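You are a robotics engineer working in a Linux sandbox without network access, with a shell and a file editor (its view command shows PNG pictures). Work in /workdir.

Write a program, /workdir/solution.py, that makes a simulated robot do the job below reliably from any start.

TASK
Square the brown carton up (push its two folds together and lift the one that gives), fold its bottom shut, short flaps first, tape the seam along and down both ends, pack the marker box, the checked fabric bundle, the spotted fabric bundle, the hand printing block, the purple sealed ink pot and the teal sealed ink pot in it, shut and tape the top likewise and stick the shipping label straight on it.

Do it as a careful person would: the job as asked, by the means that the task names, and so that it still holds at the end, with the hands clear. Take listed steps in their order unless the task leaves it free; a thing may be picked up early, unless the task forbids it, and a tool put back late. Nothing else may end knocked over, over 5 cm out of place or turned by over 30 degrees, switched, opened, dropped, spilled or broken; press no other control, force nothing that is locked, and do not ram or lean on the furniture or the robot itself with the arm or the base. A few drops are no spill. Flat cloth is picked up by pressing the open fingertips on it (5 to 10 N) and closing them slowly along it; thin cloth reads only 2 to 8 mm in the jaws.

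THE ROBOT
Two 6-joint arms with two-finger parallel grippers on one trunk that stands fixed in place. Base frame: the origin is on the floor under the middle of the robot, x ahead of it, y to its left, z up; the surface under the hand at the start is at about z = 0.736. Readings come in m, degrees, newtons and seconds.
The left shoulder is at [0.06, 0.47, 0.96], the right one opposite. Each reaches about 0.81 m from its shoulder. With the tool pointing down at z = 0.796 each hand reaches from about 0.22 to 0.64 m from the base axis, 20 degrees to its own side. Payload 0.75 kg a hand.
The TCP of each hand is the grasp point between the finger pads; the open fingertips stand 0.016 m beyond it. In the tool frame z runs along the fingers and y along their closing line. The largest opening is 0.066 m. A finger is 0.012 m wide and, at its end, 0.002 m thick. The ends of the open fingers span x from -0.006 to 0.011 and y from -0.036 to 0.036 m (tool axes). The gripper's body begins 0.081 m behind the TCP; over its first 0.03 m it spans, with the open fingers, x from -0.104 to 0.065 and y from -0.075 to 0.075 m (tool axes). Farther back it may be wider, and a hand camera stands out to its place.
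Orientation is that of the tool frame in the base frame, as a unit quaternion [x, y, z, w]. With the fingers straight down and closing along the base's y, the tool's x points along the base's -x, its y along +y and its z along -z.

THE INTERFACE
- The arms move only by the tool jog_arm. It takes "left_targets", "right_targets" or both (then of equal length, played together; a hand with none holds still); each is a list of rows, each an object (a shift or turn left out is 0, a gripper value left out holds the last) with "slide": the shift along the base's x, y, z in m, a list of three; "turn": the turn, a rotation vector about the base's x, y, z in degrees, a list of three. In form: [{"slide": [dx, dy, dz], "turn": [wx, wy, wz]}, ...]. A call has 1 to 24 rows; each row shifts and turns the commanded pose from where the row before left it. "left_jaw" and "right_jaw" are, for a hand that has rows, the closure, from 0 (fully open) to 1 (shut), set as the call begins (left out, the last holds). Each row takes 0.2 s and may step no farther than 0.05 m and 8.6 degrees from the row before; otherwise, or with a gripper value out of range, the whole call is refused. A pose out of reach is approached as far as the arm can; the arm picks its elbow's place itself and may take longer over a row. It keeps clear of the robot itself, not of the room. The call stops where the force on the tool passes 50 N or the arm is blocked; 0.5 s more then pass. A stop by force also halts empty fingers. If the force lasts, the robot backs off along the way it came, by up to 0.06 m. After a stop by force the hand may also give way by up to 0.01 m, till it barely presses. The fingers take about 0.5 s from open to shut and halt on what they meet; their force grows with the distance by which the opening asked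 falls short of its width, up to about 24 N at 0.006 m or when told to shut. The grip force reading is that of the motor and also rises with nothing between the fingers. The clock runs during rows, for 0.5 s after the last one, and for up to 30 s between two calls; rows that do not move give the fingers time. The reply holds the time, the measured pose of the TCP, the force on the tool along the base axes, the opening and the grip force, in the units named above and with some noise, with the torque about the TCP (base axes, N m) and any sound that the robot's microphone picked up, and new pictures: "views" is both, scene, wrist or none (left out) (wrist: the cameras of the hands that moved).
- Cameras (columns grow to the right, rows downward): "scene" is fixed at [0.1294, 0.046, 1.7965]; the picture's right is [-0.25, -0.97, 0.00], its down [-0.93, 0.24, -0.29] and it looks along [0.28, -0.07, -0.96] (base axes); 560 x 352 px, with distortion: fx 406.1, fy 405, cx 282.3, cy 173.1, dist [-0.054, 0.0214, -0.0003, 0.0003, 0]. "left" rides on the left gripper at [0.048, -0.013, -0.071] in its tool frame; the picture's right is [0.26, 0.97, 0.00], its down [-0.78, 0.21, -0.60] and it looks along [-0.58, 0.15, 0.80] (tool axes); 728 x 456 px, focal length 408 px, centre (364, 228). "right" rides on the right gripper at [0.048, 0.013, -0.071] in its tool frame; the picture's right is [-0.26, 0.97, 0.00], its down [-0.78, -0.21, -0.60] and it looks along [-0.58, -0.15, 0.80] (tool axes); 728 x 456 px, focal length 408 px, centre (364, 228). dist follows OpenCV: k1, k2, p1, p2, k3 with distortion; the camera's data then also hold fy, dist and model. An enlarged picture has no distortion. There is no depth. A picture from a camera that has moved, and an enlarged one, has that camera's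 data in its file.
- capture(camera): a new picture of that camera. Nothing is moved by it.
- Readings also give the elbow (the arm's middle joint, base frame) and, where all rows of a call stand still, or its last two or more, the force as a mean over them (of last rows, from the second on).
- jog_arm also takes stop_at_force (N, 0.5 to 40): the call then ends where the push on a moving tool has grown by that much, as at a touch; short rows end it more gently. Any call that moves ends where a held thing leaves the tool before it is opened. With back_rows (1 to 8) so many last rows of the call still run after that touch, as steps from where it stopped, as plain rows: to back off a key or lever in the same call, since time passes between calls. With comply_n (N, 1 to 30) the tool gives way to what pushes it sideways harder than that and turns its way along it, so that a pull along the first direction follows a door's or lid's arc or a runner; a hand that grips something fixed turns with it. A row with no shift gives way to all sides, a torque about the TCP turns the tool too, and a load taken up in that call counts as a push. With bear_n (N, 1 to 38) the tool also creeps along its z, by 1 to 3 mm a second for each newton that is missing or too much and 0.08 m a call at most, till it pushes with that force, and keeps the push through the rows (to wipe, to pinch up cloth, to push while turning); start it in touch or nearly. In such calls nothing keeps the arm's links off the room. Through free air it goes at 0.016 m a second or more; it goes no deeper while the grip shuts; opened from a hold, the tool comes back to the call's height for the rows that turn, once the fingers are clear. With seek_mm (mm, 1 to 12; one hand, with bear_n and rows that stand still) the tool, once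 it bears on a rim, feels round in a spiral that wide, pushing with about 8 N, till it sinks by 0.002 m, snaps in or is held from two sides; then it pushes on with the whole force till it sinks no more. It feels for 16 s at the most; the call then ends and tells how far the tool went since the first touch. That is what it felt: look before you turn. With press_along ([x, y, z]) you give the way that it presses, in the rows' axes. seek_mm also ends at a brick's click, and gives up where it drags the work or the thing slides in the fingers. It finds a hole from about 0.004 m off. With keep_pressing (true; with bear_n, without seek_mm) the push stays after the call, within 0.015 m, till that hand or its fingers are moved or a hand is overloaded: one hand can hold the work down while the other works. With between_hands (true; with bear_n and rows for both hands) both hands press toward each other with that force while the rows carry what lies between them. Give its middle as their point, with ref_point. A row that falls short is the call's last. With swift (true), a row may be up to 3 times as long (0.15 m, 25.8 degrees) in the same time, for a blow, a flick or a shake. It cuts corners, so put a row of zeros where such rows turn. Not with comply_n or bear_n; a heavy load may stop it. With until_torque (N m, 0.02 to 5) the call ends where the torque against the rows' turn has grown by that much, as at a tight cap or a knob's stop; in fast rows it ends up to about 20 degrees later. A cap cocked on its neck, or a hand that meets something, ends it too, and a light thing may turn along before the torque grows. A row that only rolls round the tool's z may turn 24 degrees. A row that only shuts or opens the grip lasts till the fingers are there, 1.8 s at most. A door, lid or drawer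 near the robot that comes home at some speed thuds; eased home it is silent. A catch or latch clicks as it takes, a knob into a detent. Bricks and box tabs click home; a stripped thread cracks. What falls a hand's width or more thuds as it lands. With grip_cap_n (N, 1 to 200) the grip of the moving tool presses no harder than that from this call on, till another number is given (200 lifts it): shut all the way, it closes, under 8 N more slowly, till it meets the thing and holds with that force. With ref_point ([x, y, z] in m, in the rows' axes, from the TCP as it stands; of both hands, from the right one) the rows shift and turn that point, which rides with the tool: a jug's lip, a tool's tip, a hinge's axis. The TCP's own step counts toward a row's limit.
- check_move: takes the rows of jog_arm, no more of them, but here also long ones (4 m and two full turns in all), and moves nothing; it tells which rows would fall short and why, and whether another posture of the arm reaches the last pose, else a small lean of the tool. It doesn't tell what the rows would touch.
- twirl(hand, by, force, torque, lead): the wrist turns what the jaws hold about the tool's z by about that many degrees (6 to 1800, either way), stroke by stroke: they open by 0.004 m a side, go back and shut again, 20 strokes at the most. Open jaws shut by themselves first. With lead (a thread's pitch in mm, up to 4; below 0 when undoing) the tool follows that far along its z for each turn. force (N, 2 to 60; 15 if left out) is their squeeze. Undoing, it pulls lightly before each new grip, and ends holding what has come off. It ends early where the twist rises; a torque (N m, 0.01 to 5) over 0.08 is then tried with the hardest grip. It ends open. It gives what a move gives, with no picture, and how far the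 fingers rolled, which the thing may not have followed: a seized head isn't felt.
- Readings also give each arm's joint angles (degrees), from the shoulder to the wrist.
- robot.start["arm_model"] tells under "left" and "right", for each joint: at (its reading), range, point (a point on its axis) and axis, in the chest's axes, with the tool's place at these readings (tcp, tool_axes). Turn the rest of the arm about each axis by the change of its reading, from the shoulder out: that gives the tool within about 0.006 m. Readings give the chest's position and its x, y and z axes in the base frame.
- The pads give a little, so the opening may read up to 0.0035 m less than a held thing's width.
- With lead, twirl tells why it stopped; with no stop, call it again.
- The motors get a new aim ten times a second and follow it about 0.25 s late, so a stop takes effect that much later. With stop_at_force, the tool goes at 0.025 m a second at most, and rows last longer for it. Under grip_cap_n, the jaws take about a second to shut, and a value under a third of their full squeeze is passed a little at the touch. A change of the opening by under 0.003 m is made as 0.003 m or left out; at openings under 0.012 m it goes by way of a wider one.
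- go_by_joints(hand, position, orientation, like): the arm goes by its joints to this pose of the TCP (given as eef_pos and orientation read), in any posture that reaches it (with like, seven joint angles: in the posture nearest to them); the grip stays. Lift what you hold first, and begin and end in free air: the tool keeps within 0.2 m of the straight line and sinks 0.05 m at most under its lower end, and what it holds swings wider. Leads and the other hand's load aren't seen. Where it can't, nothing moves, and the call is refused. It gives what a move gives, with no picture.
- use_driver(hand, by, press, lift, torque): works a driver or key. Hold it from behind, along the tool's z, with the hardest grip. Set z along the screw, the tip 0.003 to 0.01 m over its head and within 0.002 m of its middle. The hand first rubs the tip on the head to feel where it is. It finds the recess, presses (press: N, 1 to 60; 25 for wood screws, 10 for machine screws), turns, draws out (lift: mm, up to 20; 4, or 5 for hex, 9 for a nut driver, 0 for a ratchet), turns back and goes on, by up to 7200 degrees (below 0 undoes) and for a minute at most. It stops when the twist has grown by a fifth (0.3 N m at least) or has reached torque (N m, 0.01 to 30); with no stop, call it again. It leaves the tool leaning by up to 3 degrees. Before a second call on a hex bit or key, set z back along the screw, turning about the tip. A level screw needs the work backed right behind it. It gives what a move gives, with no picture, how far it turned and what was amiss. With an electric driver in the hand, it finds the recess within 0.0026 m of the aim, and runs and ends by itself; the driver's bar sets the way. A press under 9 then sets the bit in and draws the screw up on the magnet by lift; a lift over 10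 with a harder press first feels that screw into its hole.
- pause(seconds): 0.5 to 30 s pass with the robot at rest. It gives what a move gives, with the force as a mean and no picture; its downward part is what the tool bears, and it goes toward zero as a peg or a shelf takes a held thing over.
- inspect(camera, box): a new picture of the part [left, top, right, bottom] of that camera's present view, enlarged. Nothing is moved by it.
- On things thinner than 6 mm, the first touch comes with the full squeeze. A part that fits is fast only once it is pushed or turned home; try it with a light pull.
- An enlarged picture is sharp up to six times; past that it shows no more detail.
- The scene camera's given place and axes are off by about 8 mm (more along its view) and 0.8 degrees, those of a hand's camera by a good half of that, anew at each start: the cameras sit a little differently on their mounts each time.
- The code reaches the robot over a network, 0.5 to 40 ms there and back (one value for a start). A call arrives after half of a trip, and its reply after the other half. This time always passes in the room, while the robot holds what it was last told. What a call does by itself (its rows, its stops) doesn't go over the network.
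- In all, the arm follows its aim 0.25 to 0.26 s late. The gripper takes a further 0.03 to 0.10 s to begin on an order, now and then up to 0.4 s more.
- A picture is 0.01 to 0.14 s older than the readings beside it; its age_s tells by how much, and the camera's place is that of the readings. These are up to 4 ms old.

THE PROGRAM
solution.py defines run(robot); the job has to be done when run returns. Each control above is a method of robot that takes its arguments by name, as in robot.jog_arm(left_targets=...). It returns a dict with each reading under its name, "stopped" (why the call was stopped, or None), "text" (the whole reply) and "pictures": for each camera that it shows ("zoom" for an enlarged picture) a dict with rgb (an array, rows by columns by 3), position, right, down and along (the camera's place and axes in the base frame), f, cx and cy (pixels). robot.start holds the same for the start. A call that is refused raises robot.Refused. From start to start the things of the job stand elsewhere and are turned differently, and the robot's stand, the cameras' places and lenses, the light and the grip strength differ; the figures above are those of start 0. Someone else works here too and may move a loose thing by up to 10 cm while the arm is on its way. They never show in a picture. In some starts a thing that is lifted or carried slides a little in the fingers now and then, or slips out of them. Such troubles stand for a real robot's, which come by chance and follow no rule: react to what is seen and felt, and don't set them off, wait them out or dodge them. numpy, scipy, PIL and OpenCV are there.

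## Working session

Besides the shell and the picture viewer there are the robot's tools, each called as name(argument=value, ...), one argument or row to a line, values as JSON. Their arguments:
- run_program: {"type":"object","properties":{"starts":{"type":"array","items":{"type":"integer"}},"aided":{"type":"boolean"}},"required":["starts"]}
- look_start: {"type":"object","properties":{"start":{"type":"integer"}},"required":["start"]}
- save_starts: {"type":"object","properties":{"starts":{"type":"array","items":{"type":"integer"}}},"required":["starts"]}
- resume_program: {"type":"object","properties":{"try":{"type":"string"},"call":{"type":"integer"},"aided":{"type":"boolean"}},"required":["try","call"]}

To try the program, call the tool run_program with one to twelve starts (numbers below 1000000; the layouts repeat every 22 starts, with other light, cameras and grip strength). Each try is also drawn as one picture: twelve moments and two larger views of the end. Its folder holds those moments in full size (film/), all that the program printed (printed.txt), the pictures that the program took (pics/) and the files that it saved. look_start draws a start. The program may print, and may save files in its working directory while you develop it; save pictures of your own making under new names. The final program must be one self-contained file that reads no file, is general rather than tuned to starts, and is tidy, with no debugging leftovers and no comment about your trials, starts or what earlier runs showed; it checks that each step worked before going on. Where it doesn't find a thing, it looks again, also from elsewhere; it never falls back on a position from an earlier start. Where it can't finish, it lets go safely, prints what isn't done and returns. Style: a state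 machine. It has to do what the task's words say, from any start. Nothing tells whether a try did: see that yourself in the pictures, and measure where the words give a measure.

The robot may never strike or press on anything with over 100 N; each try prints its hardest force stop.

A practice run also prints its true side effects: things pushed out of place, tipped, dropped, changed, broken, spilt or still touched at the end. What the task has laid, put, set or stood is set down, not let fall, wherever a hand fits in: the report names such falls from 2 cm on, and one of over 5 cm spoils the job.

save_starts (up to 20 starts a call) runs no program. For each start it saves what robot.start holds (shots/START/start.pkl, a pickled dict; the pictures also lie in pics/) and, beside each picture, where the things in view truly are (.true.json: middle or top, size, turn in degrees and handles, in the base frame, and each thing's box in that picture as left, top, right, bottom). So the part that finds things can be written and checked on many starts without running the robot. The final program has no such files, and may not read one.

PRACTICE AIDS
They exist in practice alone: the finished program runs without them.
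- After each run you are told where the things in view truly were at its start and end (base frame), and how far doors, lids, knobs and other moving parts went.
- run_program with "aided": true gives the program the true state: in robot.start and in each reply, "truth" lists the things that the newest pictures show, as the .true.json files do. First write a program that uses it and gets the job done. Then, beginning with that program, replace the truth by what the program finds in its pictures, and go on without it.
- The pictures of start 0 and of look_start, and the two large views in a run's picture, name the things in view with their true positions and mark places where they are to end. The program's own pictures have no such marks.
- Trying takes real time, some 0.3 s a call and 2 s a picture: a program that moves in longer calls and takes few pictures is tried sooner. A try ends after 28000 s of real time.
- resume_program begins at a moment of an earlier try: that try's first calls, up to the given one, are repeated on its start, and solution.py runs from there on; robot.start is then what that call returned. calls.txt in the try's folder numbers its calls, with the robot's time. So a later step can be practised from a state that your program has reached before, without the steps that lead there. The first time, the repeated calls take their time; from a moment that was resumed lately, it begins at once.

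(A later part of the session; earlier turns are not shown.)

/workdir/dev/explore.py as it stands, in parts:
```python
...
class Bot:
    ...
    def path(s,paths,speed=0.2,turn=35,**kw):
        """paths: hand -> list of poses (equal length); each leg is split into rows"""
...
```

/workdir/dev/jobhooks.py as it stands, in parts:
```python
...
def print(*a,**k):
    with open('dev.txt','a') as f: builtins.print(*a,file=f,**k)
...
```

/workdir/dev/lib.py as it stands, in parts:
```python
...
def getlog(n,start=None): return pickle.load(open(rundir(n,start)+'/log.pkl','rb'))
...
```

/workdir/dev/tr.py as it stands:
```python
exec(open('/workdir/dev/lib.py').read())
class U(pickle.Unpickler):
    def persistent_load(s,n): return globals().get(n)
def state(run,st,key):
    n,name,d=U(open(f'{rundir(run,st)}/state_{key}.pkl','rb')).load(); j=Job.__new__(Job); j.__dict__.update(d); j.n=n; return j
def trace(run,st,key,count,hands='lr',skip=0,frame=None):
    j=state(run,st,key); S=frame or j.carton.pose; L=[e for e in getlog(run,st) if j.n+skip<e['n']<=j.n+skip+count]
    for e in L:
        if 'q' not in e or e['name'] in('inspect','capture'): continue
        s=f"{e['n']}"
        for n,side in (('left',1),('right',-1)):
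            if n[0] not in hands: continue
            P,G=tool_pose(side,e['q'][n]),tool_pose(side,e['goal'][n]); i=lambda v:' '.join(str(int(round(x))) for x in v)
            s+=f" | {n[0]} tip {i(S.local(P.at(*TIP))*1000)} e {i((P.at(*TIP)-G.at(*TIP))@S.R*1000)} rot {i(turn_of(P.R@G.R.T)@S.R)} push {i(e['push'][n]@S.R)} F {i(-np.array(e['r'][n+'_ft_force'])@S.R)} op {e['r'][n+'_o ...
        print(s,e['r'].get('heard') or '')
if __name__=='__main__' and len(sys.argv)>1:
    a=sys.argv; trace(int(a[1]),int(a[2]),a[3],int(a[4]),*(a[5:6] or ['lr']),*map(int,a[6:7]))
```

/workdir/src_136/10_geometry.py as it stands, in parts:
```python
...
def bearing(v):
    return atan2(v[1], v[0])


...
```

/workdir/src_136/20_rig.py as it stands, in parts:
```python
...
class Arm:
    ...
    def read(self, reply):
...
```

View /workdir/tmp/m.png

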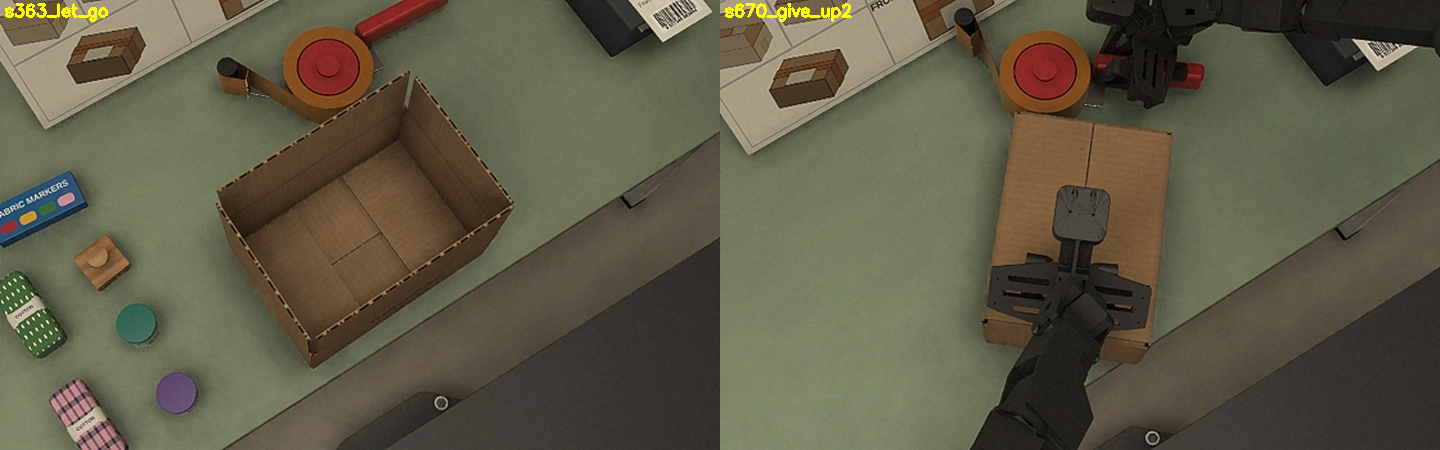

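```bash
cd /workdir && cat src/20_rig.py
```

```text
# ----------------------------------------------------------------- cameras

# Colours are log(red / green) and log(blue / green), less the same of the table's top.
PALETTE = {"table": (0, 0), "grey": (0.13, 0.1), "card": (0.34, -0.2), "tape": (0.55, -0.8), "red": (1.1, 0),
           "blue": (-0.47, 0.58), "teal": (-0.5, 0.16), "purple": (0.38, 0.62), "pink": (0.42, 0.25),
           "green": (-0.3, -0.3), "lilac": (0.22, 0.35)}


class View:
    """A picture, the pose of its camera (axes: right, down, along) and how the table looks to that camera."""

    def __init__(self, picture, pose, tint=None):
        self.rgb, self.pose, self.tint = picture["rgb"], pose, tint
        self.f = vec(picture["f"], picture.get("fy") or picture["f"])
        self.centre = vec(picture["cx"], picture["cy"]) - 0.5
        self.dist = picture.get("dist")

    def project(self, points):
        d = self.pose.local(points)
        xy = d[..., :2] / np.maximum(d[..., 2:], 1e-3)
        if self.dist is not None:
            r2 = (xy ** 2).sum(-1, keepdims=True)
            xy = xy * (1 + r2 * (self.dist[0] + r2 * self.dist[1]))
        return self.centre + self.f * xy

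    def rays(self, pixels):
        xy = (np.asarray(pixels, float) - self.centre) / self.f
        if self.dist is not None:
            r2 = (xy ** 2).sum(-1, keepdims=True)
            xy = xy / (1 + r2 * (self.dist[0] + r2 * self.dist[1]))
        return np.concatenate([xy, np.ones_like(xy[..., :1])], -1) @ self.pose.R.T

    def at_height(self, pixels, z):
        rays = self.rays(pixels)
        return self.pose.p + rays * ((z - self.pose.p[2]) / rays[..., 2:])

    def shows(self, pixels, border=2):
        rows, columns = self.rgb.shape[:2]
        return ((pixels >= border) & (pixels <= vec(columns, rows) - 1 - border)).all(-1)

    @cached_property
    def shades(self):
        """Each pixel's two colour numbers and its log brightness."""
        red, green, blue = cv2.split(np.log(cv2.GaussianBlur(np.float32(self.rgb), (0, 0), 0.8) + 4))
        return np.dstack([red - green, blue - green, green])

    def shades_at(self, points):
        columns, rows = np.int32(np.clip(self.project(points), 0, vec(*self.rgb.shape[1::-1]) - 1)).T
        return self.shades[rows, columns]

    @cached_property
    def colours(self):
        shades = self.shades - self.tint
        nearest = np.argmin([((shades[..., :2] - colour) ** 2).sum(-1) for colour in PALETTE.values()], axis=0)
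        colours = {name: nearest == index for index, name in enumerate(PALETTE)}
        colours["table"] &= shades[..., 2] > -0.8
        paper = np.uint8(colours["grey"] & (shades[..., 2] > 0))
        colours["white"] = cv2.morphologyEx(paper, cv2.MORPH_CLOSE, np.ones((7, 7), np.uint8)) > 0
        return colours

    def painted(self, *names):
        return np.any([self.colours[name] for name in names], axis=0)

    def evidence(self, colours):
        return np.float32(self.painted(*colours)) - np.float32(self.painted("table"))


def stated_pose(picture):
    u, _, vt = np.linalg.svd(np.column_stack([picture["right"], picture["down"], picture["along"]]))
    return Pose(np.array(picture["position"], float), u @ vt)


def scene_camera(stated, error):
    return Pose(stated.p + error[:3], turned(error[3:]) @ stated.R)


def hand_camera(side, q, stated, error):
    """Where a hand's camera truly is; `error` holds the joints' zero errors and the shift and turn of its mount."""
    on_tool = tool_pose(side, q).inverse().then(stated)
    return tool_pose(side, q + error[:6]).then(Pose(on_tool.p + error[6:9], turned(error[9:]) @ on_tool.R))


# -------------------------------------------------------------------- arms

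class Arm:
    """One arm: its readings, corrected to true poses, and what it has been told."""

    SAG = vec(0, 0.22, -0.17, 0, 0, 0), vec(0, 0.146, 0.162, 0.69, 0.16, 0.66)
    FRICTION = vec(0.1, 0.2, 0.16, 0.1, 0.2, 0.19), vec(0, 0.083, 0.079, 0.2, 0.064, 0)
    STIFFNESS = vec(73, 220, 260, 57, 100, 9.5)

    def __init__(self, name, side):
        self.name, self.side = name, side
        self.error = np.zeros(12)
        self.push_point, self.jaw = TIP, WIDE
        self.reading = self.read_q = self.opening = self.tint = self.table = None
        self.aim = self.goal_q = self.push = self.twist = self.trim = self.strain = self.driven = None

    def read(self, reply):
        name = self.name
        self.reading = Pose(np.array(reply[name + "_eef_pos"], float),
                            Rotation.from_quat(reply[name + "_orientation"]).as_matrix())
        coarse = np.delete(reply[name + "_joint angles"], 2)
        fine = joints_for(self.side, self.reading, coarse)[0]
        self.read_q = fine if abs(coarse[4]) > 8 else np.r_[fine[:3], coarse[3:]]
        self.opening = reply[name + "_opening"]

    @property
    def q(self):
        return self.read_q + self.error[:6]

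    @property
    def pose(self):
        return tool_pose(self.side, self.q)

    @property
    def goal(self):
        return tool_pose(self.side, self.goal_q)

    @property
    def holds(self):
        return self.jaw == SHUT and self.opening > 0.0012

    def rest(self):
        """Take note that the robot now aims at the pose where the arm stands."""
        self.aim, self.goal_q = self.reading, self.q
        self.strain = np.zeros(6)
        self.relax()

    def relax(self, push=(0, 0, 0)):
        """From the next move on, press with nothing but the given force."""
        self.push, self.twist, self.trim, self.driven = vec(*push), np.zeros(3), np.zeros(6), np.zeros(6)

    def correct(self, gain):
        """Trim the aim by what the joints now miss their goal."""
        miss = self.goal_q - self.q
        wanting = np.abs(miss) > vec(0.06, 0.08, 0.08, 0.25, 0.2, 0.4)
        self.trim = np.clip(self.trim + gain * miss * wanting, -3, 3)
        self.driven = np.where(wanting, np.sign(miss), self.driven)

    def levers(self, q):
        tool, axes, points = linkage(self.side, q)
        return np.cross(axes, tool.at(*self.push_point) - points)

    def lag(self):
        return self.goal.at(*self.push_point) - self.pose.at(*self.push_point)

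    def give(self, direction):
        """How far the hand yields along a direction for each newton."""
        return float(((self.levers(self.goal_q) @ direction) ** 2 / self.STIFFNESS).sum())

    def aims(self, track):
        """The poses to command so that the joints follow a track in spite of sag, friction and the push wanted."""
        torques = self.levers(track[-1]) @ self.push + linkage(self.side, track[-1])[1] @ self.twist
        strains = np.linspace(self.strain, self.trim + np.degrees(torques / self.STIFFNESS), len(track) + 1)
        aims = []
        for q, strain in zip(track, strains[1:]):
            self.driven = np.clip(self.driven + (q - self.goal_q) / 0.1, -1, 1)
            self.goal_q, self.strain = q, strain
            load = weight_torques(self.side, q)
            lead = (self.FRICTION[0] + self.FRICTION[1] * np.abs(load)) * self.driven - self.SAG[0] - self.SAG[1] * load
            aims.append(tool_pose(self.side, q - self.error[:6] + lead + strain))
        return aims

    def row_to(self, aim):
        row = {"slide": (aim.p - self.aim.p).tolist(), "turn": turn_of(aim.R @ self.aim.R.T).tolist()}
        self.aim = aim
        return row


def steps_between(a, b, slide, turn):
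    return math.ceil(max(norm(b.p - a.p) / slide, norm(turn_of(b.R @ a.R.T)) / turn, 1e-9))


def subdivided(paths, slide, turn):
    """Paths of equal length, given from their starts, in steps that are small enough and keep time."""
    steps = {arm: [] for arm in paths}
    for leg in range(1, len(next(iter(paths.values())))):
        count = max(steps_between(path[leg - 1], path[leg], slide, turn) for path in paths.values())
        for arm, path in paths.items():
            steps[arm] += [path[leg - 1].toward(path[leg], step / count) for step in range(1, count + 1)]
    return steps


def evened(tracks, most=7):
    """Joint tracks of equal length, given from their starts, with more steps where a joint would turn fast."""
    jumps = np.max([np.abs(np.diff(track, axis=0)).max(1) for track in tracks.values()], axis=0)
    return {arm: [q for a, b, jump in zip(track, track[1:], jumps) for q in np.linspace(a, b, int(jump / most) + 2)[1:]]
            for arm, track in tracks.items()}


class Rig:
    """The robot, moved and seen in true coordinates."""

    ROW_TIME, MAX_ROWS, MAX_SLIDE, MAX_TURN = 0.2, 24, 0.049, 8.5

    def __init__(self, robot):
        self.robot = robot
        self.left, self.right = self.arms = Arm("left", 1), Arm("right", -1)
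        self.scene_error, self.scene_tint = np.zeros(6), None
        self.scene_picture = robot.start["pictures"]["scene"]
        self.reply, self.sounds = None, Counter()
        self.note(robot.start)
        for arm in self.arms:
            arm.rest()

    def note(self, reply):
        self.sounds.update((reply.get("heard") or "").split(", "))
        if "left_eef_pos" in reply:
            self.reply = reply
            for arm in self.arms:
                arm.read(reply)

    def call(self, control, **arguments):
        try:
            reply = getattr(self.robot, control)(**arguments)
        except self.robot.Refused as refusal:
            raise Trouble(f"{control} was refused: {refusal}") from refusal
        self.note(reply)
        return reply

    def drive(self, arms, control, **arguments):
        """A call that moves arms. If it fails, they are left aiming at where they stand; after a stop, both are."""
        try:
            reply = self.call(control, **arguments)
            if reply["stopped"]:
                arms = self.arms
                raise Trouble(reply["stopped"])
            if "out of reach" in reply["text"]:
                raise Trouble("a pose was out of reach")
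        except Trouble:
            for arm in arms:
                arm.rest()
            raise

    def go_by_joints(self, arm, q):
        """Go to a posture through free air; afterwards the robot's aim is known exactly."""
        arm.aim = arm.aims([q])[0]
        self.drive([arm], "go_by_joints", hand=arm.name, position=arm.aim.p.tolist(), like=np.insert(q, 2, 0).tolist(),
                   orientation=Rotation.from_matrix(arm.aim.R).as_quat().tolist())

    def cross(self, arm, track, **options):
        """Play a joint track in free air; where the wrist passes through straight, only going by joints works."""
        track = np.vstack([arm.goal_q, track])
        bend = track[:, 4] * np.sign(track[-1, 4])
        if bend.min() < 0:
            before = max(np.flatnonzero(bend < -12), default=0)
            after = min(np.flatnonzero(bend > 12), default=len(track) - 1)
            self.play({arm: track[:before + 1]}, **options)
            self.go_by_joints(arm, track[after])
            track = track[after:]
        self.play({arm: track}, **options)

    def play(self, tracks, jaws=None, **options):
        """Play joint tracks of equal length, a row for each entry; `jaws` gives openings."""
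        for arm in tracks.keys() & (jaws or {}):
            arm.jaw, options[arm.name + "_jaw"] = jaws[arm], 1 - jaws[arm] / WIDE
        aims = subdivided({arm: [arm.aim] + arm.aims(track) for arm, track in tracks.items()},
                          self.MAX_SLIDE, self.MAX_TURN)
        length = len(next(iter(aims.values())))
        for part in np.array_split(np.arange(length), math.ceil(length / self.MAX_ROWS)):
            rows = {arm.name + "_targets": [arm.row_to(aims[arm][i]) for i in part] for arm in tracks}
            self.drive(tracks, "jog_arm", **rows, **options)

    def pace(self, speed):
        """The shift and the turn of a row at a speed."""
        return speed * self.ROW_TIME, float(np.clip(speed * self.ROW_TIME * 230, 2, 7))

    def move(self, paths, speed=0.15, **options):
        """Take each hand straight to a pose, or through a list of poses; all hands keep step."""
        paths = {arm: [arm.goal] + ([path] if isinstance(path, Pose) else list(path)) for arm, path in paths.items()}
        tracks = {arm: [arm.goal_q] for arm in paths}
        for arm, poses in subdivided(paths, *self.pace(speed)).items():
            for pose in poses:
                q, margin = joints_for(arm.side, pose, tracks[arm][-1])
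                if margin < 0:
                    raise Trouble(f"the {arm.name} hand cannot reach {np.round(pose.p, 2)}")
                tracks[arm].append(q)
        self.play(evened(tracks), **options)

    def swing(self, postures, speed=0.2, **options):
        """Take each arm to a posture by even turns of its joints."""
        rows = 1
        for arm, q in postures.items():
            if (q < JOINT_RANGE[:, 0]).any() or (q > JOINT_RANGE[:, 1]).any() or q[2] < 20:
                raise Trouble(f"the {arm.name} arm cannot take the posture {np.round(q)}")
            if q[4] * arm.goal_q[4] < 0:
                straight = arm.goal_q + (q - arm.goal_q) * arm.goal_q[4] / (arm.goal_q[4] - q[4])
                bent = vec(0, 0, 0, 0, math.copysign(12, q[4]), 0)
                self.swing({arm: straight - bent}, speed, **options)
                self.go_by_joints(arm, straight + bent)
            way = {arm: [tool_pose(arm.side, q) for q in np.linspace(arm.goal_q, q, 3)]}
            rows = max(rows, len(subdivided(way, *self.pace(speed))[arm]), math.ceil(np.abs(q - arm.goal_q).max() / 8))
        self.play({arm: np.linspace(arm.goal_q, q, rows + 1)[1:] for arm, q in postures.items()}, **options)

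    def hold(self, *arms, rows=1, **options):
        self.play({arm: [arm.goal_q] * rows for arm in arms}, **options)

    def grip(self, openings, **options):
        self.hold(*openings, rows=3, jaws=openings, **options)

    def settle(self, *arms, within=0.0012, tries=3, gain=0.85):
        """Trim the aim of hands that stand in free air until they are where they were sent."""
        for _ in range(tries):
            off = [arm for arm in arms if norm(arm.lag()) > within]
            if not off:
                return
            for arm in off:
                arm.correct(gain)
            self.hold(*off)

    def view_of(self, picture, arm=None):
        stated = stated_pose(picture)
        if arm is None:
            return View(picture, scene_camera(stated, self.scene_error), self.scene_tint)
        return View(picture, hand_camera(arm.side, arm.read_q, stated, arm.error), arm.tint)

    def look(self, arm):
        return self.view_of(self.call("capture", camera=arm.name)["pictures"][arm.name], arm)

    def enlarge(self, centre, radius):
        """The scene camera's picture of what lies within a radius of a point, as the robot gives it."""
        whole = self.view_of(self.scene_picture)
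        size = vec(*whole.rgb.shape[1::-1])
        half = np.minimum(whole.f[0] * radius / norm(centre - whole.pose.p) * size / size[1], size / 2)
        middle = np.clip(whole.project(centre), half, size - half)
        box = [int(round(v)) for v in (*(middle - half), *(middle + half))]
        return self.call("inspect", camera="scene", box=box)["pictures"]["zoom"]

    def overlook(self, centre, radius):
        return self.view_of(self.enlarge(centre, radius))
```

```bash
cd /workdir && cat > tmp/q.py <<'E'
exec(open('/workdir/dev/cv.py').read())
L=getlog(136,41)
for e in L[650:670]:
    if e['name']!='jog_arm': continue
    r=e['r']; T=e['kw']['right_targets']
    print(e['n'],len(T),np.round(e['goal']['right'],1),r['right_joint angles'],r['right_ft_force'],r['right_ft_torque'])
    if e['n'] in (660,662,663,664): print('    ',[(np.round(np.array(t['slide'])*1000).tolist()) for t in T[:7]]); print('    ',r['text'].split('\n')[-3:])
E
python3 tmp/q.py | cut -c1-600
```

```text
651 17 [ 19.4  41.7  55.6  49.4  43.9 -81.6] [20.1, 41.4, 0.0, 55.5, 51.0, 42.0, -79.8] [-15.6, -5.9, -1.2] [-0.16, 0.16, 0.2]
652 6 [ 19.4  52.8  64.5  49.4  43.9 -81.6] [19.9, 53.2, 0.0, 63.3, 51.1, 41.7, -80.0] [0.6, 0.3, 3.6] [0.05, -0.08, -0.13]
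653 1 [ 19.4  52.8  64.5  49.4  43.9 -81.6] [19.7, 52.8, 0.0, 64.2, 51.1, 41.7, -79.9] [18.4, 7.4, -6.7] [0.01, 0.03, 0.02]
654 1 [ 19.4  52.8  64.5  49.4  43.9 -81.6] [19.7, 52.5, 0.0, 64.5, 51.0, 41.7, -79.7] [18.5, 5.7, -7.1] [0.1, 0.23, 0.19]
655 1 [ 19.4  52.8  64.5  49.4  43.9 -81.6] [19.7, 52.8, 0.0, 63.6, 51.1, 42.1, -80.1] [-17.0, -5.0, 2.9] [0.05, -0.23, -0.24]
657 3 [ 19.4  55.9  64.1  51.6  42.1 -84.7] [19.8, 55.4, 0.0, 63.5, 53.3, 40.0, -83.4] [0.9, -0.8, 4.5] [-0.03, 0.17, 0.26]
658 10 [ 19.4  58.6  63.4  53.4  40.9 -87. ] [19.8, 58.3, 0.0, 62.9, 55.3, 38.9, -86.0] [-6.9, -4.0, 5.6] [-0.04, 0.22, 0.29]
659 3 [ 19.4  58.6  63.4  53.4  40.9 -87. ] [20.0, 58.3, 0.0, 62.9, 55.7, 38.5, -86.4] [2.4, -0.5, 3.1] [0.1, 0.21, 0.39]
660 6 [ 19.4  52.8  64.5  49.4  43.9 -81.6] [19.9, 53.5, 0.0, 64.9, 50.8, 41.7, -80.5] [11.6, 5.5, -12.8] [-0.17, -0.21, -0.24]
     [[-1.0, 0.0, 23.0], [-0.0, -0.0, 8.0], [-0.0, 0.0, 8.0], [-0.0, 0.0, 8.0], [-0.0, 0.0, 8.0], [-0.0, 0.0, 8.0]]
     ["right joints allow a turn about the tool's z of: [250.0, -90.0]", 'chest position: [0.0, 0.0001, 0.9598]', 'chest axes: [[1.0, 0.0, 0.0], [0.0, 1.0, 0.0], [0.0, 0.0, 1.0]]']
662 12 [ 19.4  40.5  48.1  49.4  43.9 -81.6] [19.9, 53.1, 0.0, 58.9, 50.3, 41.9, -81.1] [3.3, 1.4, -1.9] [-0.11, -0.02, -0.11]
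     [[11.0, 4.0, 26.0], [7.0, 2.0, 21.0], [6.0, 2.0, 22.0], [5.0, 2.0, 22.0], [4.0, 2.0, 22.0], [4.0, 1.0, 22.0], [3.0, 1.0, 22.0]]
     ['chest axes: [[1.0, 0.0, 0.0001], [0.0, 1.0, -0.0001], [-0.0001, 0.0001, 1.0]]', 'stops so far: 1, the hardest at 50 N', 'stopped in row 6 (right hand): the force on the tool passed its limit at 50 N (the readings are from after the stop); the commanded pose is now the measured one']
663 11 [ 23.    9.  102.7  43.4  12.  -43. ] [20.1, 53.2, 0.0, 63.2, 49.4, 39.5, -78.4] [-15.0, -3.9, -1.5] [-0.39, -0.26, -0.13]
     [[1.0, -1.0, 25.0], [1.0, -1.0, 25.0], [-4.0, -5.0, 22.0], [-6.0, -6.0, 21.0], [-7.0, -7.0, 20.0], [-8.0, -8.0, 20.0], [-10.0, -8.0, 19.0]]
     ['chest axes: [[1.0, 0.0, 0.0], [0.0, 1.0, 0.0], [0.0, 0.0, 1.0]]', 'stops so far: 2, the hardest at 50 N', 'stopped in row 4 (right hand): the force on the tool passed its limit at 50 N (the readings are from after the stop); the commanded pose is now the measured one']
664 11 [ 23.    9.9 103.3  43.3  12.  -42.8] [20.4, 53.2, 0.0, 65.7, 48.3, 37.5, -74.5] [-13.5, -4.0, -1.5] [-0.34, -0.17, -0.11]
     [[2.0, -1.0, 25.0], [2.0, -1.0, 25.0], [-3.0, -5.0, 23.0], [-5.0, -5.0, 23.0], [-6.0, -6.0, 22.0], [-7.0, -7.0, 21.0], [-9.0, -8.0, 20.0]]
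     ['chest axes: [[1.0, 0.0, 0.0], [0.0, 1.0, 0.0], [0.0, 0.0, 1.0]]', 'stops so far: 3, the hardest at 50 N', 'stopped in row 4 (right hand): the force on the tool passed its limit at 50 N (the readings are from after the stop); the commanded pose is now the measured one']
665 11 [ 23.1  10.6 103.5  42.9  12.  -42.1] [20.7, 53.2, 0.0, 69.1, 47.9, 34.6, -72.7] [-12.3, -4.4, -1.9] [-0.21, -0.16, -0.22]
666 11 [ 23.1  11.7 103.8  42.8  12.  -42.3] [21.4, 52.3, 0.0, 72.2, 47.5, 31.9, -71.0] [-12.7, -4.7, 1.4] [-0.26, -0.25, -0.09]
667 11 [ 23.3  12.5 104.   42.8  12.  -42.6] [22.0, 50.8, 0.0, 75.3, 46.8, 29.0, -68.2] [-13.5, -5.7, 2.5] [-0.14, -0.17, -0.06]
668 10 [ 23.5  13.2 104.2  42.7  12.  -42.5] [22.7, 49.2, 0.0, 78.3, 46.0, 26.4, -64.9] [-12.8, -4.7, 3.2] [-0.18, -0.18, -0.04]
669 10 [ 23.7  13.9 104.4  42.4  12.  -42.1] [23.1, 47.5, 0.0, 81.4, 44.9, 23.5, -61.1] [-13.2, -4.8, 2.8] [0.02, -0.16, -0.14]
```

```bash
cd /workdir && python3 tmp/v1.py 3 330 136_52_346 136_52_356 136_52_357 136_52_362 136_52_383 136_52_384; sed -n '1,24p' runs/136_start52/dev.txt | cut -c1-160; sed -n '219,257p' runs/136_start52/calls.txt | cut -c1-60 | awk '{printf "%s; ", $0}'; cat src/40_sight.py src/45_things.py
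```

```text
== 0 get_ready t=0 k=1.10
      card 0.70 table 0.008   42  seen [0.582 0.025] 6 th 2/None err [  4. -13.  -7.] 0.3 t0 
== 42 take_stock t=66 k=1.10
== 79 line_up t=99 k=1.10
      card 0.69 table 0.016   80  seen [0.577 0.036] 6 th 2/None err [-0. -1.  2.] 0.2 t0 
    cc [ 0.3 -0.8  0.7]
   table seen 0.7451 felt 0.7448 0.7452 edge 0.261 6
== 96 square_up t=122 k=1.10
      card 0.62 table 0.005   121  seen [0.605 0.035] 1 th 25/None err [-1. -4.  2.] 0.9 t0 
== 121 stand_up t=153 k=1.10
    cc [-0.2 -0.3 -0.1]
      card 0.46 table 0.003   138  seen [0.431 0.013] -4 th 37/37 err [ 1. -4.  0.] 0.6 t91 bb-3
== 138 crease_walls t=178 k=1.10
      card 0.60 table 0.010   150  seen [ 0.393 -0.042] -4 th 86/88 err [ 3. -4.  1.] 1.1 t89 bb-4
== 150 fold_left t=208 k=1.10
      card 0.66 table 0.009   168  seen [ 0.395 -0.041] -4 th 86/88 err [ 1. -2.  1.] 1.0 t90 lb81
== 168 fold_right t=234 k=0.83
== 179 carry_over t=256 k=1.09
      card 0.52 table 0.008   180  seen [ 0.396 -0.039] -5 th 90/90 err [ 1. -7.  0.] 1.6 t90 bb44 rb87
      card 0.71 table 0.005   189  seen [ 0.413 -0.053] 48 th 90/90 err [ 0. -3.  0.] -1.3 t90 lb89 bb44 rb87
== 189 fold_front t=275 k=1.09
      lid r lag [-1.  4.  2.]
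== 202 fold_back t=292 k=0.77
      card 0.79 table 0.007   206  seen [ 0.412 -0.052] 49 th 90/90 err [ 0. -2.  1.] -1.2 t90 bb23 ft4
219 320.0 s inspect; 220 320.0 s inspect; 221 320.1 s inspect; 222 320.3 s inspect; 223 320.4 s inspect; 224 320.5 s inspect; 225 320.7 s inspect; 226 322.5 s jog_arm; 227 322.5 s capture; 228 324.2 s jog_arm; 229 324.5 s inspect; 230 324.6 s inspect; 231 328.0 s jog_arm; 232 328.0 s capture; 233 331.1 s jog_arm; 234 331.3 s inspect; 235 331.5 s inspect; 236 333.5 s jog_arm; 237 333.5 s capture; 238 335.5 s jog_arm; 239 335.7 s inspect; 240 340.4 s jog_arm; 241 340.4 s capture; 242 345.0 s jog_arm; 243 345.2 s inspect; 244 348.1 s jog_arm; 245 349.3 s go_by_joints; 246 350.2 s jog_arm; 247 352.2 s jog_arm; 248 352.9 s jog_arm; 249 353.7 s jog_arm; 250 354.4 s jog_arm; 251 354.4 s capture; 252 355.8 s jog_arm; 253 358.3 s jog_arm; 254 359.6 s jog_arm; 255 361.2 s jog_arm; 256 361.2 s capture; 257 364.7 s jog_arm; 

# ------------------------------------------------------------------- sight
# A thing is a list of convex pieces and a set of colours. It is found by moving its outline about until that
# covers as much of its colours, and as little of the table, as it can.

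TABLE = 0.736


def brick(low, high):
    return np.array(list(itertools.product(*zip(low, high))), float)


def drum(x, y, radius, low, high):
    return np.array([vec(x, y, z) + radius * heading(a) for a in range(0, 360, 15) for z in (low, high)])


def widened(pieces, margin):
    return [np.vstack([piece + margin * heading(a) for a in range(0, 360, 60)]) for piece in pieces]


def outline(view, pieces):
    mask = np.zeros(view.rgb.shape[:2], np.uint8)
    for piece in pieces:
        ahead = piece[view.pose.local(piece)[:, 2] > 0.01]
        if len(ahead):
            cv2.fillConvexPoly(mask, cv2.convexHull(np.int32(np.clip(view.project(ahead), -4000, 4000) * 16)), 1, shift=4)
    return mask


def fit(views, colours, shape, guess, steps, stiffness=0.0, doubt=0.0):
    """The numbers, near a guess, for which `shape` gives the pieces that fit the views best; `stiffness` is the
    cost of a step from the guess, and `doubt` that of each pixel covered."""
    evidence = [view.evidence(colours) - doubt for view in views]
    guess, steps = vec(*guess), vec(*steps)

    def misfit(change):
        pieces = shape(*(guess + change * steps))
        covered = sum(float(np.vdot(e, outline(view, pieces))) for view, e in zip(views, evidence))
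        return stiffness * change @ change - covered

    change = np.zeros(len(guess))
    for size in (1, -0.6, 0.25):
        simplex = np.vstack([change, change + size * np.eye(len(guess))])
        change = optimize.minimize(misfit, change, method="Nelder-Mead",
                                   options={"initial_simplex": simplex, "xatol": 0.02, "fatol": 5}).x
    return guess + change * steps


def share(view, colours, region):
    """How much of a region of a view shows these colours."""
    return float(view.painted(*colours)[region > 0].sum() / max(np.count_nonzero(region), 1))


def blobs(view, colours, height, size, count=8):
    """The places at a height where patches of these colours and of about this size show, the clearest first."""
    cell = size / 12
    grid = np.stack(np.meshgrid(np.arange(0.1, 0.95, cell), np.arange(-0.85, 0.85, cell), [height]), -1)[:, :, 0]
    columns, rows = np.float32(view.project(grid)).transpose(2, 0, 1)
    plan = cv2.remap(np.float32(view.painted(*colours)), columns, rows, cv2.INTER_LINEAR)
    patch = cv2.GaussianBlur(plan, (0, 0), 3.5) - cv2.GaussianBlur(plan, (0, 0), 8)
    peaks = (patch == cv2.dilate(patch, np.ones((9, 9)))) & (patch > 0.08)
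    return grid[peaks][np.argsort(-patch[peaks])[:count]]


def table_tint(views):
    """How the table's top looks to a camera: it is the least red of the large things there."""
    grid = np.array([(x, y, TABLE) for x in np.arange(0.36, 0.8, 0.01) for y in np.arange(-0.65, 0.5, 0.01)])
    samples = []
    for view in views:
        pixels = view.project(grid)
        columns, rows = np.int32(pixels[view.shows(pixels)]).T
        samples.append(view.shades[rows, columns])
    samples = np.vstack(samples)
    samples = samples[samples[:, 2] > np.percentile(samples[:, 2], 75) - 0.6]
    tint = np.median(samples[samples[:, 0] < np.percentile(samples[:, 0], 35)], axis=0)
    for _ in range(5):
        tint = np.median(samples[np.linalg.norm(samples[:, :2] - tint[:2], axis=1) < 0.06], axis=0)
    return tint


def table_edge(view, height):
    """The near edge of the table, as a pose on it whose x points across the table."""
    grid = np.stack(np.meshgrid(np.arange(0.1, 0.55, 0.003), np.arange(-0.55, 0.55, 0.01), [0]), -1)[:, :, 0]
    top, options = np.float32(view.painted("table") * np.exp(2 * view.shades[..., 2])), []
    for yaw in np.arange(-20, 20, 0.5):
        columns, rows = np.float32(view.project(placed(0, 0, height, yaw).points(grid))).transpose(2, 0, 1)
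        profile = cv2.remap(top, columns, rows, cv2.INTER_LINEAR).mean(0)
        rise = np.convolve(profile, [1, 1, 1, 1, 0, -1, -1, -1, -1], "valid")
        options.append((rise.max(), grid[0, rise.argmax() + 4, 0], yaw))
    _, distance, yaw = max(options)
    return Pose(distance * heading(yaw) + height * UP, rot(UP, yaw))


class Thing:
    """A loose thing. Its pieces are given about its foot, with x along it; `pose` is where it was last seen."""

    def __init__(self, name, colours, pieces, patch, period, patch_at=(0, 0), least_likeness=0.4):
        self.name, self.colours, self.pieces, self.least_likeness = name, colours, pieces, least_likeness
        self.patch, self.patch_at, self.period = patch, vec(*patch_at, 0), period
        self.low, self.high = np.vstack(pieces).min(0), np.vstack(pieces).max(0)
        self.middle, self.pose = (self.low + self.high) / 2, None

    def at(self, pose):
        return [pose.points(piece) for piece in self.pieces]

    def likeness(self, view, pose):
        """Near 1 where the outline is full of the thing's colours, and neither they nor paper lie round it."""
        inside, wide = outline(view, self.at(pose)), outline(view, widened(self.at(pose), 0.018))
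        own = share(view, self.colours, inside)
        return min(2 * own, 0.8 + 0.2 * own) - 1.5 * share(view, (*self.colours, "white"), wide > inside)

    def refine(self, views, pose):
        x, y, yaw = fit(views, self.colours, lambda x, y, yaw: self.at(placed(x, y, pose.p[2], yaw)),
                        (*pose.p[:2], pose.yaw), (0.008, 0.008, 10))
        return placed(x, y, pose.p[2], wrap(yaw, self.period))

    def search(self, view, height, near=None):
        """The poses, with their origins at a height, where the view seems to show the thing; the likeliest first."""
        options, evidence = [], view.evidence(self.colours)
        for spot in blobs(view, self.colours, height + self.high[2], self.patch):
            if near is None or norm(level(spot - near.p)) < 0.35:
                turns = [placed(*spot[:2], height, yaw) for yaw in range(0, self.period, 15)]
                turns = [pose.moved(-pose.R @ self.patch_at) for pose in turns]
                pose = max(turns, key=lambda pose: np.vdot(evidence, outline(view, self.at(pose))))
                options.append(self.refine([view], pose))
        options = [pose for pose in options if self.likeness(view, pose) > 0.4]
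        return sorted(options, key=lambda pose: -self.likeness(view, pose))


class Good(Thing):
    """A thing to pack. `hold` tells where the fingers take it (along it, how high, how wide it is there), how the
    hand leans and how hard it squeezes; `slot` is its pose in the carton."""

    def __init__(self, name, colour, pieces, patch, period, hold, slot):
        super().__init__(name, (colour,), pieces, patch, period)
        self.along, self.height, self.width, self.lean, self.squeeze = hold
        self.slot, self.gape = placed(*slot), min(self.width + 0.02, WIDE)

    def grip(self, roll=0.0):
        """The hand's pose in the good's frame."""
        return tip_at(vec(self.along, 0, self.height + 0.02 * abs(sin(roll))), rot(X, roll) @ pitched(X, self.lean))

    @property
    def square_grips(self):
        return [self.grip(roll) for roll in (0, 4, -4, 8, -8)]

    @property
    def far_grips(self):
        """Grips that reach farther, as they lean more and may sit askew."""
        along = -0.025 if self.period == 180 else self.along
        return [tip_at(vec(along, 0, self.height + 0.02 * abs(sin(roll))), rot(heading(skew), roll) @ pitched(heading(skew), 34))
                for skew in ((0, 10, -10, 18, -18) if self.period > 15 else (0,)) for roll in (0, 5, -5, 10, -10, 14, -14)]

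    def stowed(self):
        """The hand's pose in the carton. It only just fits between the long flaps, so it rolls to reach aside."""
        upright = self.slot.then(self.grip())
        rolled = [upright.swung(upright.at(*TIP), Y, roll) for roll in np.arange(-25, 25, 0.5)]
        hand = min(rolled, key=lambda pose: abs(pose.at(*RAIL)[0]))
        foot = np.vstack(self.pieces) * vec(1, 1, 0)
        return hand.moved((self.slot.p[2] - hand.then(self.grip().inverse()).points(foot)[:, 2].min()) * UP)


def goods():
    box = [brick((-0.055, -0.0225, 0), (0.055, 0.0225, 0.02))]
    bundle = [brick((-0.049, -0.02, 0.005), (0.049, 0.02, 0.028))]
    block = [brick((-0.024, -0.024, 0.003), (0.024, 0.024, 0.02)), drum(0, 0, 0.011, 0.02, 0.043)]
    pot = [drum(0, 0, 0.022, 0.03, 0.041)]
    return [
        Good("marker box", "blue", box, 0.07, 180, (-0.002, 0.005, 0.045, 25, 5), (0.033, -0.056, 0.007, -90)),
        Good("checked fabric bundle", "pink", bundle, 0.08, 180, (0.024, 0.007, 0.042, 2, 10), (0.036, 0.061, 0.006, -90)),
        Good("spotted fabric bundle", "green", bundle, 0.08, 180, (0.025, 0.007, 0.042, 2, 10), (-0.036, 0.063, 0.006, -90)),
        Good("hand printing block", "card", block, 0.05, 90, (0.004, 0.024, 0.024, 34, 10), (-0.034, -0.074, 0.007, -96)),
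        Good("purple ink pot", "purple", pot, 0.045, 15, (0.004, 0.023, 0.044, 26, 10), (-0.036, -0.018, 0.006, -96)),
        Good("teal ink pot", "teal", pot, 0.045, 15, (0.003, 0.023, 0.044, 22, 10), (0.032, -0.044, 0.027, -90))]


def tape_gun():
    return Thing("tape gun", ("red", "tape"), [GUN_TAPE[0], GUN_RED[0]], 0.11, 360, (-0.1045, 0.059))


def gun_from_near(pose):
    """The gun's handle and hub alone: in the hand's shadow the roll loses its colour."""
    gun = Thing("tape gun", ("red",), GUN_RED, 0.11, 360)
    gun.pose = pose
    return gun


def shipping_label():
    return Thing("shipping label", ("white",), [brick((-0.057, -0.038, 0), (0.057, 0.038, 0))], 0.09, 180, least_likeness=0.75)


# The gun's frame has its origin in the roller, x from the handle toward the roller and z along the roller's axle.
ROLLER, GUN_HEIGHT, HANDLE, LABEL_HEIGHT = 0.012, 0.029, 0.022, 0.075
FEEDER = [brick((-0.034, -0.059, -LABEL_HEIGHT), (0.086, 0.059, 0)), brick((-0.057, -0.038, -0.005), (0, 0.038, 0))]
GUN_GRIP = tip_at(vec(-0.169, 0.034, -0.024), pitched(X, 43))
GUN_RED = [np.vstack([brick((x, 0.023, -0.012), (-0.165, 0.045, 0.012)) for x in (-0.294, -0.26, -0.23)]),
           drum(-0.1045, 0.059, 0.036, 0.024, 0.024)]
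GUN_TAPE = [drum(-0.1045, 0.059, 0.054, -0.024, 0.024),
            np.vstack([drum(0, 0, ROLLER, -0.024, 0.024), drum(-0.06, 0.07, 0.001, -0.024, 0.024)])]


def gun_held(droop=0.0, along=0.0, across=0.0):
    """The gun's pose in the tool frame, once it has tipped about its roll and slid between the fingers.
    As a rule the hand's camera bears on the handle and tips the roller up a little."""
    return GUN_GRIP.inverse().then(placed(along, 0, across, 0).swung(vec(-0.1, 0, 0), Y, droop - 4))


def label_grip(slant):
    """The hand's pose in the label's frame; it comes from the right, at this angle to the label's length."""
    return tip_at(vec(-0.051, -0.02, 0), frame(heading(slant) * sin(78) - UP * cos(78), -UP))


def hanging_label():
    """The three thirds of the label as they hang from the fingers, in the frame that it was taken in."""
    edges = np.cumsum([vec(-0.057, 0, 0)] + [0.038 * vec(cos(droop), 0, -sin(droop)) for droop in (4, 18, 24)], axis=0)
    held = placed(0, 0, 0, 0).swung(vec(-0.051, -0.02, 0), X, -22)
    return [held.points([edge + y * Y for edge in pair for y in (-0.038, 0.038)]) for pair in zip(edges, edges[1:])]


def gun_taping(y, z, lean):
    """The gun's pose in the frame of the carton's lid, with its roller on the seam's plane."""
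    forward, aside = -UP * cos(lean) - Y * sin(lean), -Y * cos(lean) + UP * sin(lean)
    return Pose(vec(0, y, z), np.column_stack([forward, aside, np.cross(forward, aside)]))
```

View /workdir/tmp/m.png

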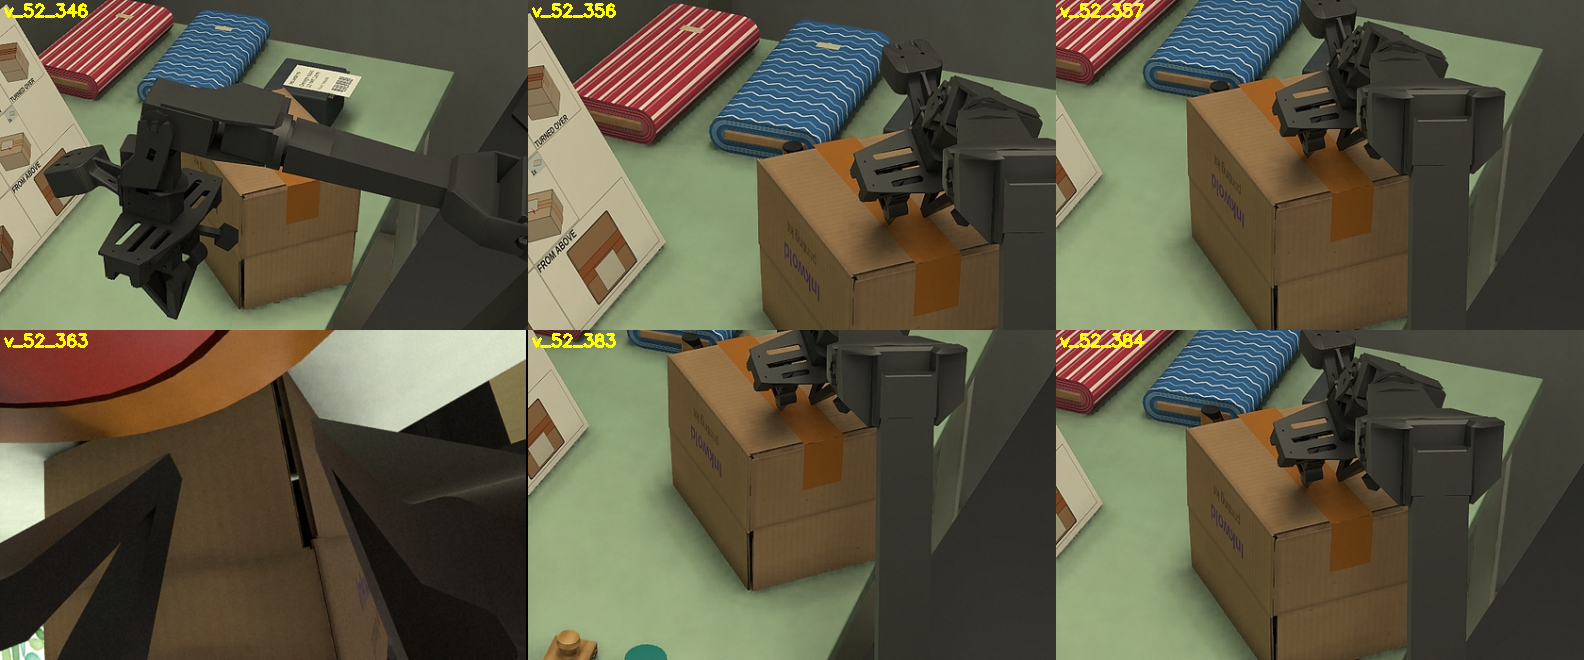

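```bash
cd /workdir && cat > tmp/cams.py <<'E'
exec(open('/workdir/dev/cv.py').read())
import glob,os
seen={}
for d in sorted(glob.glob('/workdir/runs/1[23]*_start*')):
    st=int(d.split('start')[-1]); f=d+'/state_get_ready.pkl'
    if os.path.exists(f):
        try: j=state(int(d.split('/')[-1][:3]),st,'get_ready'); seen[st]=j.rig.scene_picture
        except Exception as e: print(d,e)
for d in glob.glob('/workdir/shots/*/start.pkl'):
    seen.setdefault(int(d.split('/')[-2]),pickle.load(open(d,'rb'))['pictures']['scene'])
for st in sorted(seen):
    if len(sys.argv)>1 and st<int(sys.argv[1]): continue
    p=seen[st]; a=np.array(p['along']); print(st,np.round(p['position'],2),'elev %.0f bear %.0f f %.0f'%(np.degrees(np.arcsin(-a[2])),bearing(a),p['f']))
E
python3 tmp/cams.py
```

```text
0 [0.13 0.05 1.8 ] elev 73 bear -15 f 406
1 [ 0.26 -0.15  1.83] elev 75 bear 39 f 353
2 [0.25 0.21 1.78] elev 74 bear -35 f 355
3 [0.11 0.04 1.83] elev 70 bear -11 f 406
4 [0.18 0.16 1.86] elev 75 bear -26 f 355
5 [0.23 0.11 1.8 ] elev 78 bear -23 f 359
6 [ 0.26 -0.03  1.83] elev 81 bear -11 f 386
7 [0.21 0.01 1.82] elev 78 bear -16 f 373
8 [0.05 0.04 2.15] elev 73 bear -7 f 452
9 [ 0.21 -0.06  1.83] elev 78 bear -11 f 388
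10 [-0.03 -0.04  2.14] elev 69 bear -11 f 452
11 [ 0.27 -0.09  1.85] elev 80 bear 12 f 402
12 [-0.04  0.05  2.15] elev 69 bear -13 f 452
13 [ 0.36 -0.01  1.88] elev 81 bear -6 f 339
14 [-0.08  0.3   1.63] elev 55 bear -28 f 402
15 [0.1  0.1  2.13] elev 74 bear -29 f 452
16 [0.24 0.08 1.81] elev 79 bear -18 f 360
17 [0.21 0.04 1.86] elev 78 bear -19 f 386
18 [0.13 0.04 1.79] elev 73 bear -22 f 390
19 [-0.02  0.    2.12] elev 69 bear -6 f 452
20 [0.29 0.18 1.8 ] elev 75 bear -43 f 345
21 [0.27 0.03 1.83] elev 83 bear 3 f 381
22 [-0.03 -0.06  2.12] elev 70 bear -4 f 452
23 [0.16 0.13 1.78] elev 73 bear -20 f 369
24 [ 0.26 -0.18  1.82] elev 74 bear 46 f 324
25 [ 0.29 -0.23  1.86] elev 75 bear 65 f 269
26 [ 0.07 -0.08  2.23] elev 77 bear -1 f 452
27 [ 0.23 -0.    1.82] elev 79 bear -12 f 385
28 [ 0.09 -0.19  2.15] elev 72 bear 19 f 452
29 [0.27 0.12 1.81] elev 78 bear -30 f 351
30 [0.22 0.04 1.83] elev 80 bear -4 f 376
31 [0.04 0.   2.14] elev 73 bear -14 f 452
32 [ 0.21 -0.35  1.82] elev 72 bear 58 f 271
33 [ 0.13 -0.1   1.82] elev 74 bear -6 f 418
34 [0.26 0.   1.88] elev 81 bear -11 f 408
35 [ 0.36 -0.02  1.88] elev 81 bear -2 f 331
36 [0.15 0.1  1.81] elev 74 bear -23 f 388
37 [ 0.22 -0.26  1.82] elev 74 bear 49 f 297
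38 [0.28 0.06 1.82] elev 82 bear -8 f 379
39 [ 0.24 -0.07  1.88] elev 81 bear -7 f 396
40 [ 0.27 -0.04  1.83] elev 83 bear -3 f 380
41 [0.18 0.19 1.78] elev 73 bear -32 f 365
42 [ 0.02 -0.02  2.13] elev 71 bear -13 f 452
43 [0.02 0.33 1.66] elev 60 bear -39 f 396
44 [ 0.21 -0.11  1.83] elev 76 bear 12 f 434
45 [ 0.29 -0.11  1.83] elev 77 bear 24 f 417
46 [0.21 0.06 1.81] elev 77 bear -15 f 368
47 [-0.02  0.17  2.14] elev 69 bear -20 f 452
48 [ 0.19 -0.08  1.89] elev 79 bear 1 f 409
49 [ 0.09 -0.48  2.09] elev 67 bear 56 f 405
50 [ 0.26 -0.06  1.84] elev 81 bear -9 f 412
51 [ 0.24 -0.09  1.83] elev 79 bear 0 f 427
52 [-0.19  1.28  1.79] elev 36 bear -62 f 452
```

save_starts(
  starts=[1000,1001,1002,1003,1004,1005,1006,1007,1008,1009,1010,1011,1012,1013,1014,1015,1016,1017,1018,1019],
)

```text
shots/1000: start.pkl, pics/000_scene.true.json, pics/000_right.true.json, pics/000_left.true.json
shots/1001: start.pkl, pics/000_scene.true.json, pics/000_right.true.json, pics/000_left.true.json
shots/1002: start.pkl, pics/000_scene.true.json, pics/000_right.true.json, pics/000_left.true.json
shots/1003: start.pkl, pics/000_scene.true.json, pics/000_right.true.json, pics/000_left.true.json
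shots/1004: start.pkl, pics/000_scene.true.json, pics/000_right.true.json, pics/000_left.true.json
shots/1005: start.pkl, pics/000_scene.true.json, pics/000_right.true.json, pics/000_left.true.json
shots/1006: start.pkl, pics/000_scene.true.json, pics/000_right.true.json, pics/000_left.true.json
shots/1007: start.pkl, pics/000_scene.true.json, pics/000_right.true.json, pics/000_left.true.json
shots/1008: start.pkl, pics/000_scene.true.json, pics/000_right.true.json, pics/000_left.true.json
shots/1009: start.pkl, pics/000_scene.true.json, pics/000_right.true.json, pics/000_left.true.json
shots/1010: start.pkl, pics/000_scene.true.json, pics/000_right.true.json, pics/000_left.true.json
shots/1011: start.pkl, pics/000_scene.true.json, pics/000_right.true.json, pics/000_left.true.json
shots/1012: start.pkl, pics/000_scene.true.json, pics/000_right.true.json, pics/000_left.true.json
shots/1013: start.pkl, pics/000_scene.true.json, pics/000_right.true.json, pics/000_left.true.json
shots/1014: start.pkl, pics/000_scene.true.json, pics/000_right.true.json, pics/000_left.true.json
shots/1015: start.pkl, pics/000_scene.true.json, pics/000_right.true.json, pics/000_left.true.json
shots/1016: start.pkl, pics/000_scene.true.json, pics/000_right.true.json, pics/000_left.true.json
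shots/1017: start.pkl, pics/000_scene.true.json, pics/000_right.true.json, pics/000_left.true.json
shots/1018: start.pkl, pics/000_scene.true.json, pics/000_right.true.json, pics/000_left.true.json
shots/1019: start.pkl, pics/000_scene.true.json, pics/000_right.true.json, pics/000_left.true.json
```

save_starts(
  starts=[1020,1021,1022,1023,1024,1025,1026,1027,1028,1029,1030,1031,1032,1033,1034,1035,1036,1037,1038,1039],
)

```text
shots/1020: start.pkl, pics/000_scene.true.json, pics/000_right.true.json, pics/000_left.true.json
shots/1021: start.pkl, pics/000_scene.true.json, pics/000_right.true.json, pics/000_left.true.json
shots/1022: start.pkl, pics/000_scene.true.json, pics/000_right.true.json, pics/000_left.true.json
shots/1023: start.pkl, pics/000_scene.true.json, pics/000_right.true.json, pics/000_left.true.json
shots/1024: start.pkl, pics/000_scene.true.json, pics/000_right.true.json, pics/000_left.true.json
shots/1025: start.pkl, pics/000_scene.true.json, pics/000_right.true.json, pics/000_left.true.json
shots/1026: start.pkl, pics/000_scene.true.json, pics/000_right.true.json, pics/000_left.true.json
shots/1027: start.pkl, pics/000_scene.true.json, pics/000_right.true.json, pics/000_left.true.json
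shots/1028: start.pkl, pics/000_scene.true.json, pics/000_right.true.json, pics/000_left.true.json
shots/1029: start.pkl, pics/000_scene.true.json, pics/000_right.true.json, pics/000_left.true.json
shots/1030: start.pkl, pics/000_scene.true.json, pics/000_right.true.json, pics/000_left.true.json
shots/1031: start.pkl, pics/000_scene.true.json, pics/000_right.true.json, pics/000_left.true.json
shots/1032: start.pkl, pics/000_scene.true.json, pics/000_right.true.json, pics/000_left.true.json
shots/1033: start.pkl, pics/000_scene.true.json, pics/000_right.true.json, pics/000_left.true.json
shots/1034: start.pkl, pics/000_scene.true.json, pics/000_right.true.json, pics/000_left.true.json
shots/1035: start.pkl, pics/000_scene.true.json, pics/000_right.true.json, pics/000_left.true.json
shots/1036: start.pkl, pics/000_scene.true.json, pics/000_right.true.json, pics/000_left.true.json
shots/1037: start.pkl, pics/000_scene.true.json, pics/000_right.true.json, pics/000_left.true.json
shots/1038: start.pkl, pics/000_scene.true.json, pics/000_right.true.json, pics/000_left.true.json
shots/1039: start.pkl, pics/000_scene.true.json, pics/000_right.true.json, pics/000_left.true.json
```

save_starts(
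  starts=[1040,1041,1042,1043,1044,1045,1046,1047,1048,1049,1050,1051,1052,1053,1054,1055,1056,1057,1058,1059],
)

```text
shots/1040: start.pkl, pics/000_scene.true.json, pics/000_right.true.json, pics/000_left.true.json
shots/1041: start.pkl, pics/000_scene.true.json, pics/000_right.true.json, pics/000_left.true.json
shots/1042: start.pkl, pics/000_scene.true.json, pics/000_right.true.json, pics/000_left.true.json
shots/1043: start.pkl, pics/000_scene.true.json, pics/000_right.true.json, pics/000_left.true.json
shots/1044: start.pkl, pics/000_scene.true.json, pics/000_right.true.json, pics/000_left.true.json
shots/1045: start.pkl, pics/000_scene.true.json, pics/000_right.true.json, pics/000_left.true.json
shots/1046: start.pkl, pics/000_scene.true.json, pics/000_right.true.json, pics/000_left.true.json
shots/1047: start.pkl, pics/000_scene.true.json, pics/000_right.true.json, pics/000_left.true.json
shots/1048: start.pkl, pics/000_scene.true.json, pics/000_right.true.json, pics/000_left.true.json
shots/1049: start.pkl, pics/000_scene.true.json, pics/000_right.true.json, pics/000_left.true.json
shots/1050: start.pkl, pics/000_scene.true.json, pics/000_right.true.json, pics/000_left.true.json
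shots/1051: start.pkl, pics/000_scene.true.json, pics/000_right.true.json, pics/000_left.true.json
shots/1052: start.pkl, pics/000_scene.true.json, pics/000_right.true.json, pics/000_left.true.json
shots/1053: start.pkl, pics/000_scene.true.json, pics/000_right.true.json, pics/000_left.true.json
shots/1054: start.pkl, pics/000_scene.true.json, pics/000_right.true.json, pics/000_left.true.json
shots/1055: start.pkl, pics/000_scene.true.json, pics/000_right.true.json, pics/000_left.true.json
shots/1056: start.pkl, pics/000_scene.true.json, pics/000_right.true.json, pics/000_left.true.json
shots/1057: start.pkl, pics/000_scene.true.json, pics/000_right.true.json, pics/000_left.true.json
shots/1058: start.pkl, pics/000_scene.true.json, pics/000_right.true.json, pics/000_left.true.json
shots/1059: start.pkl, pics/000_scene.true.json, pics/000_right.true.json, pics/000_left.true.json
```

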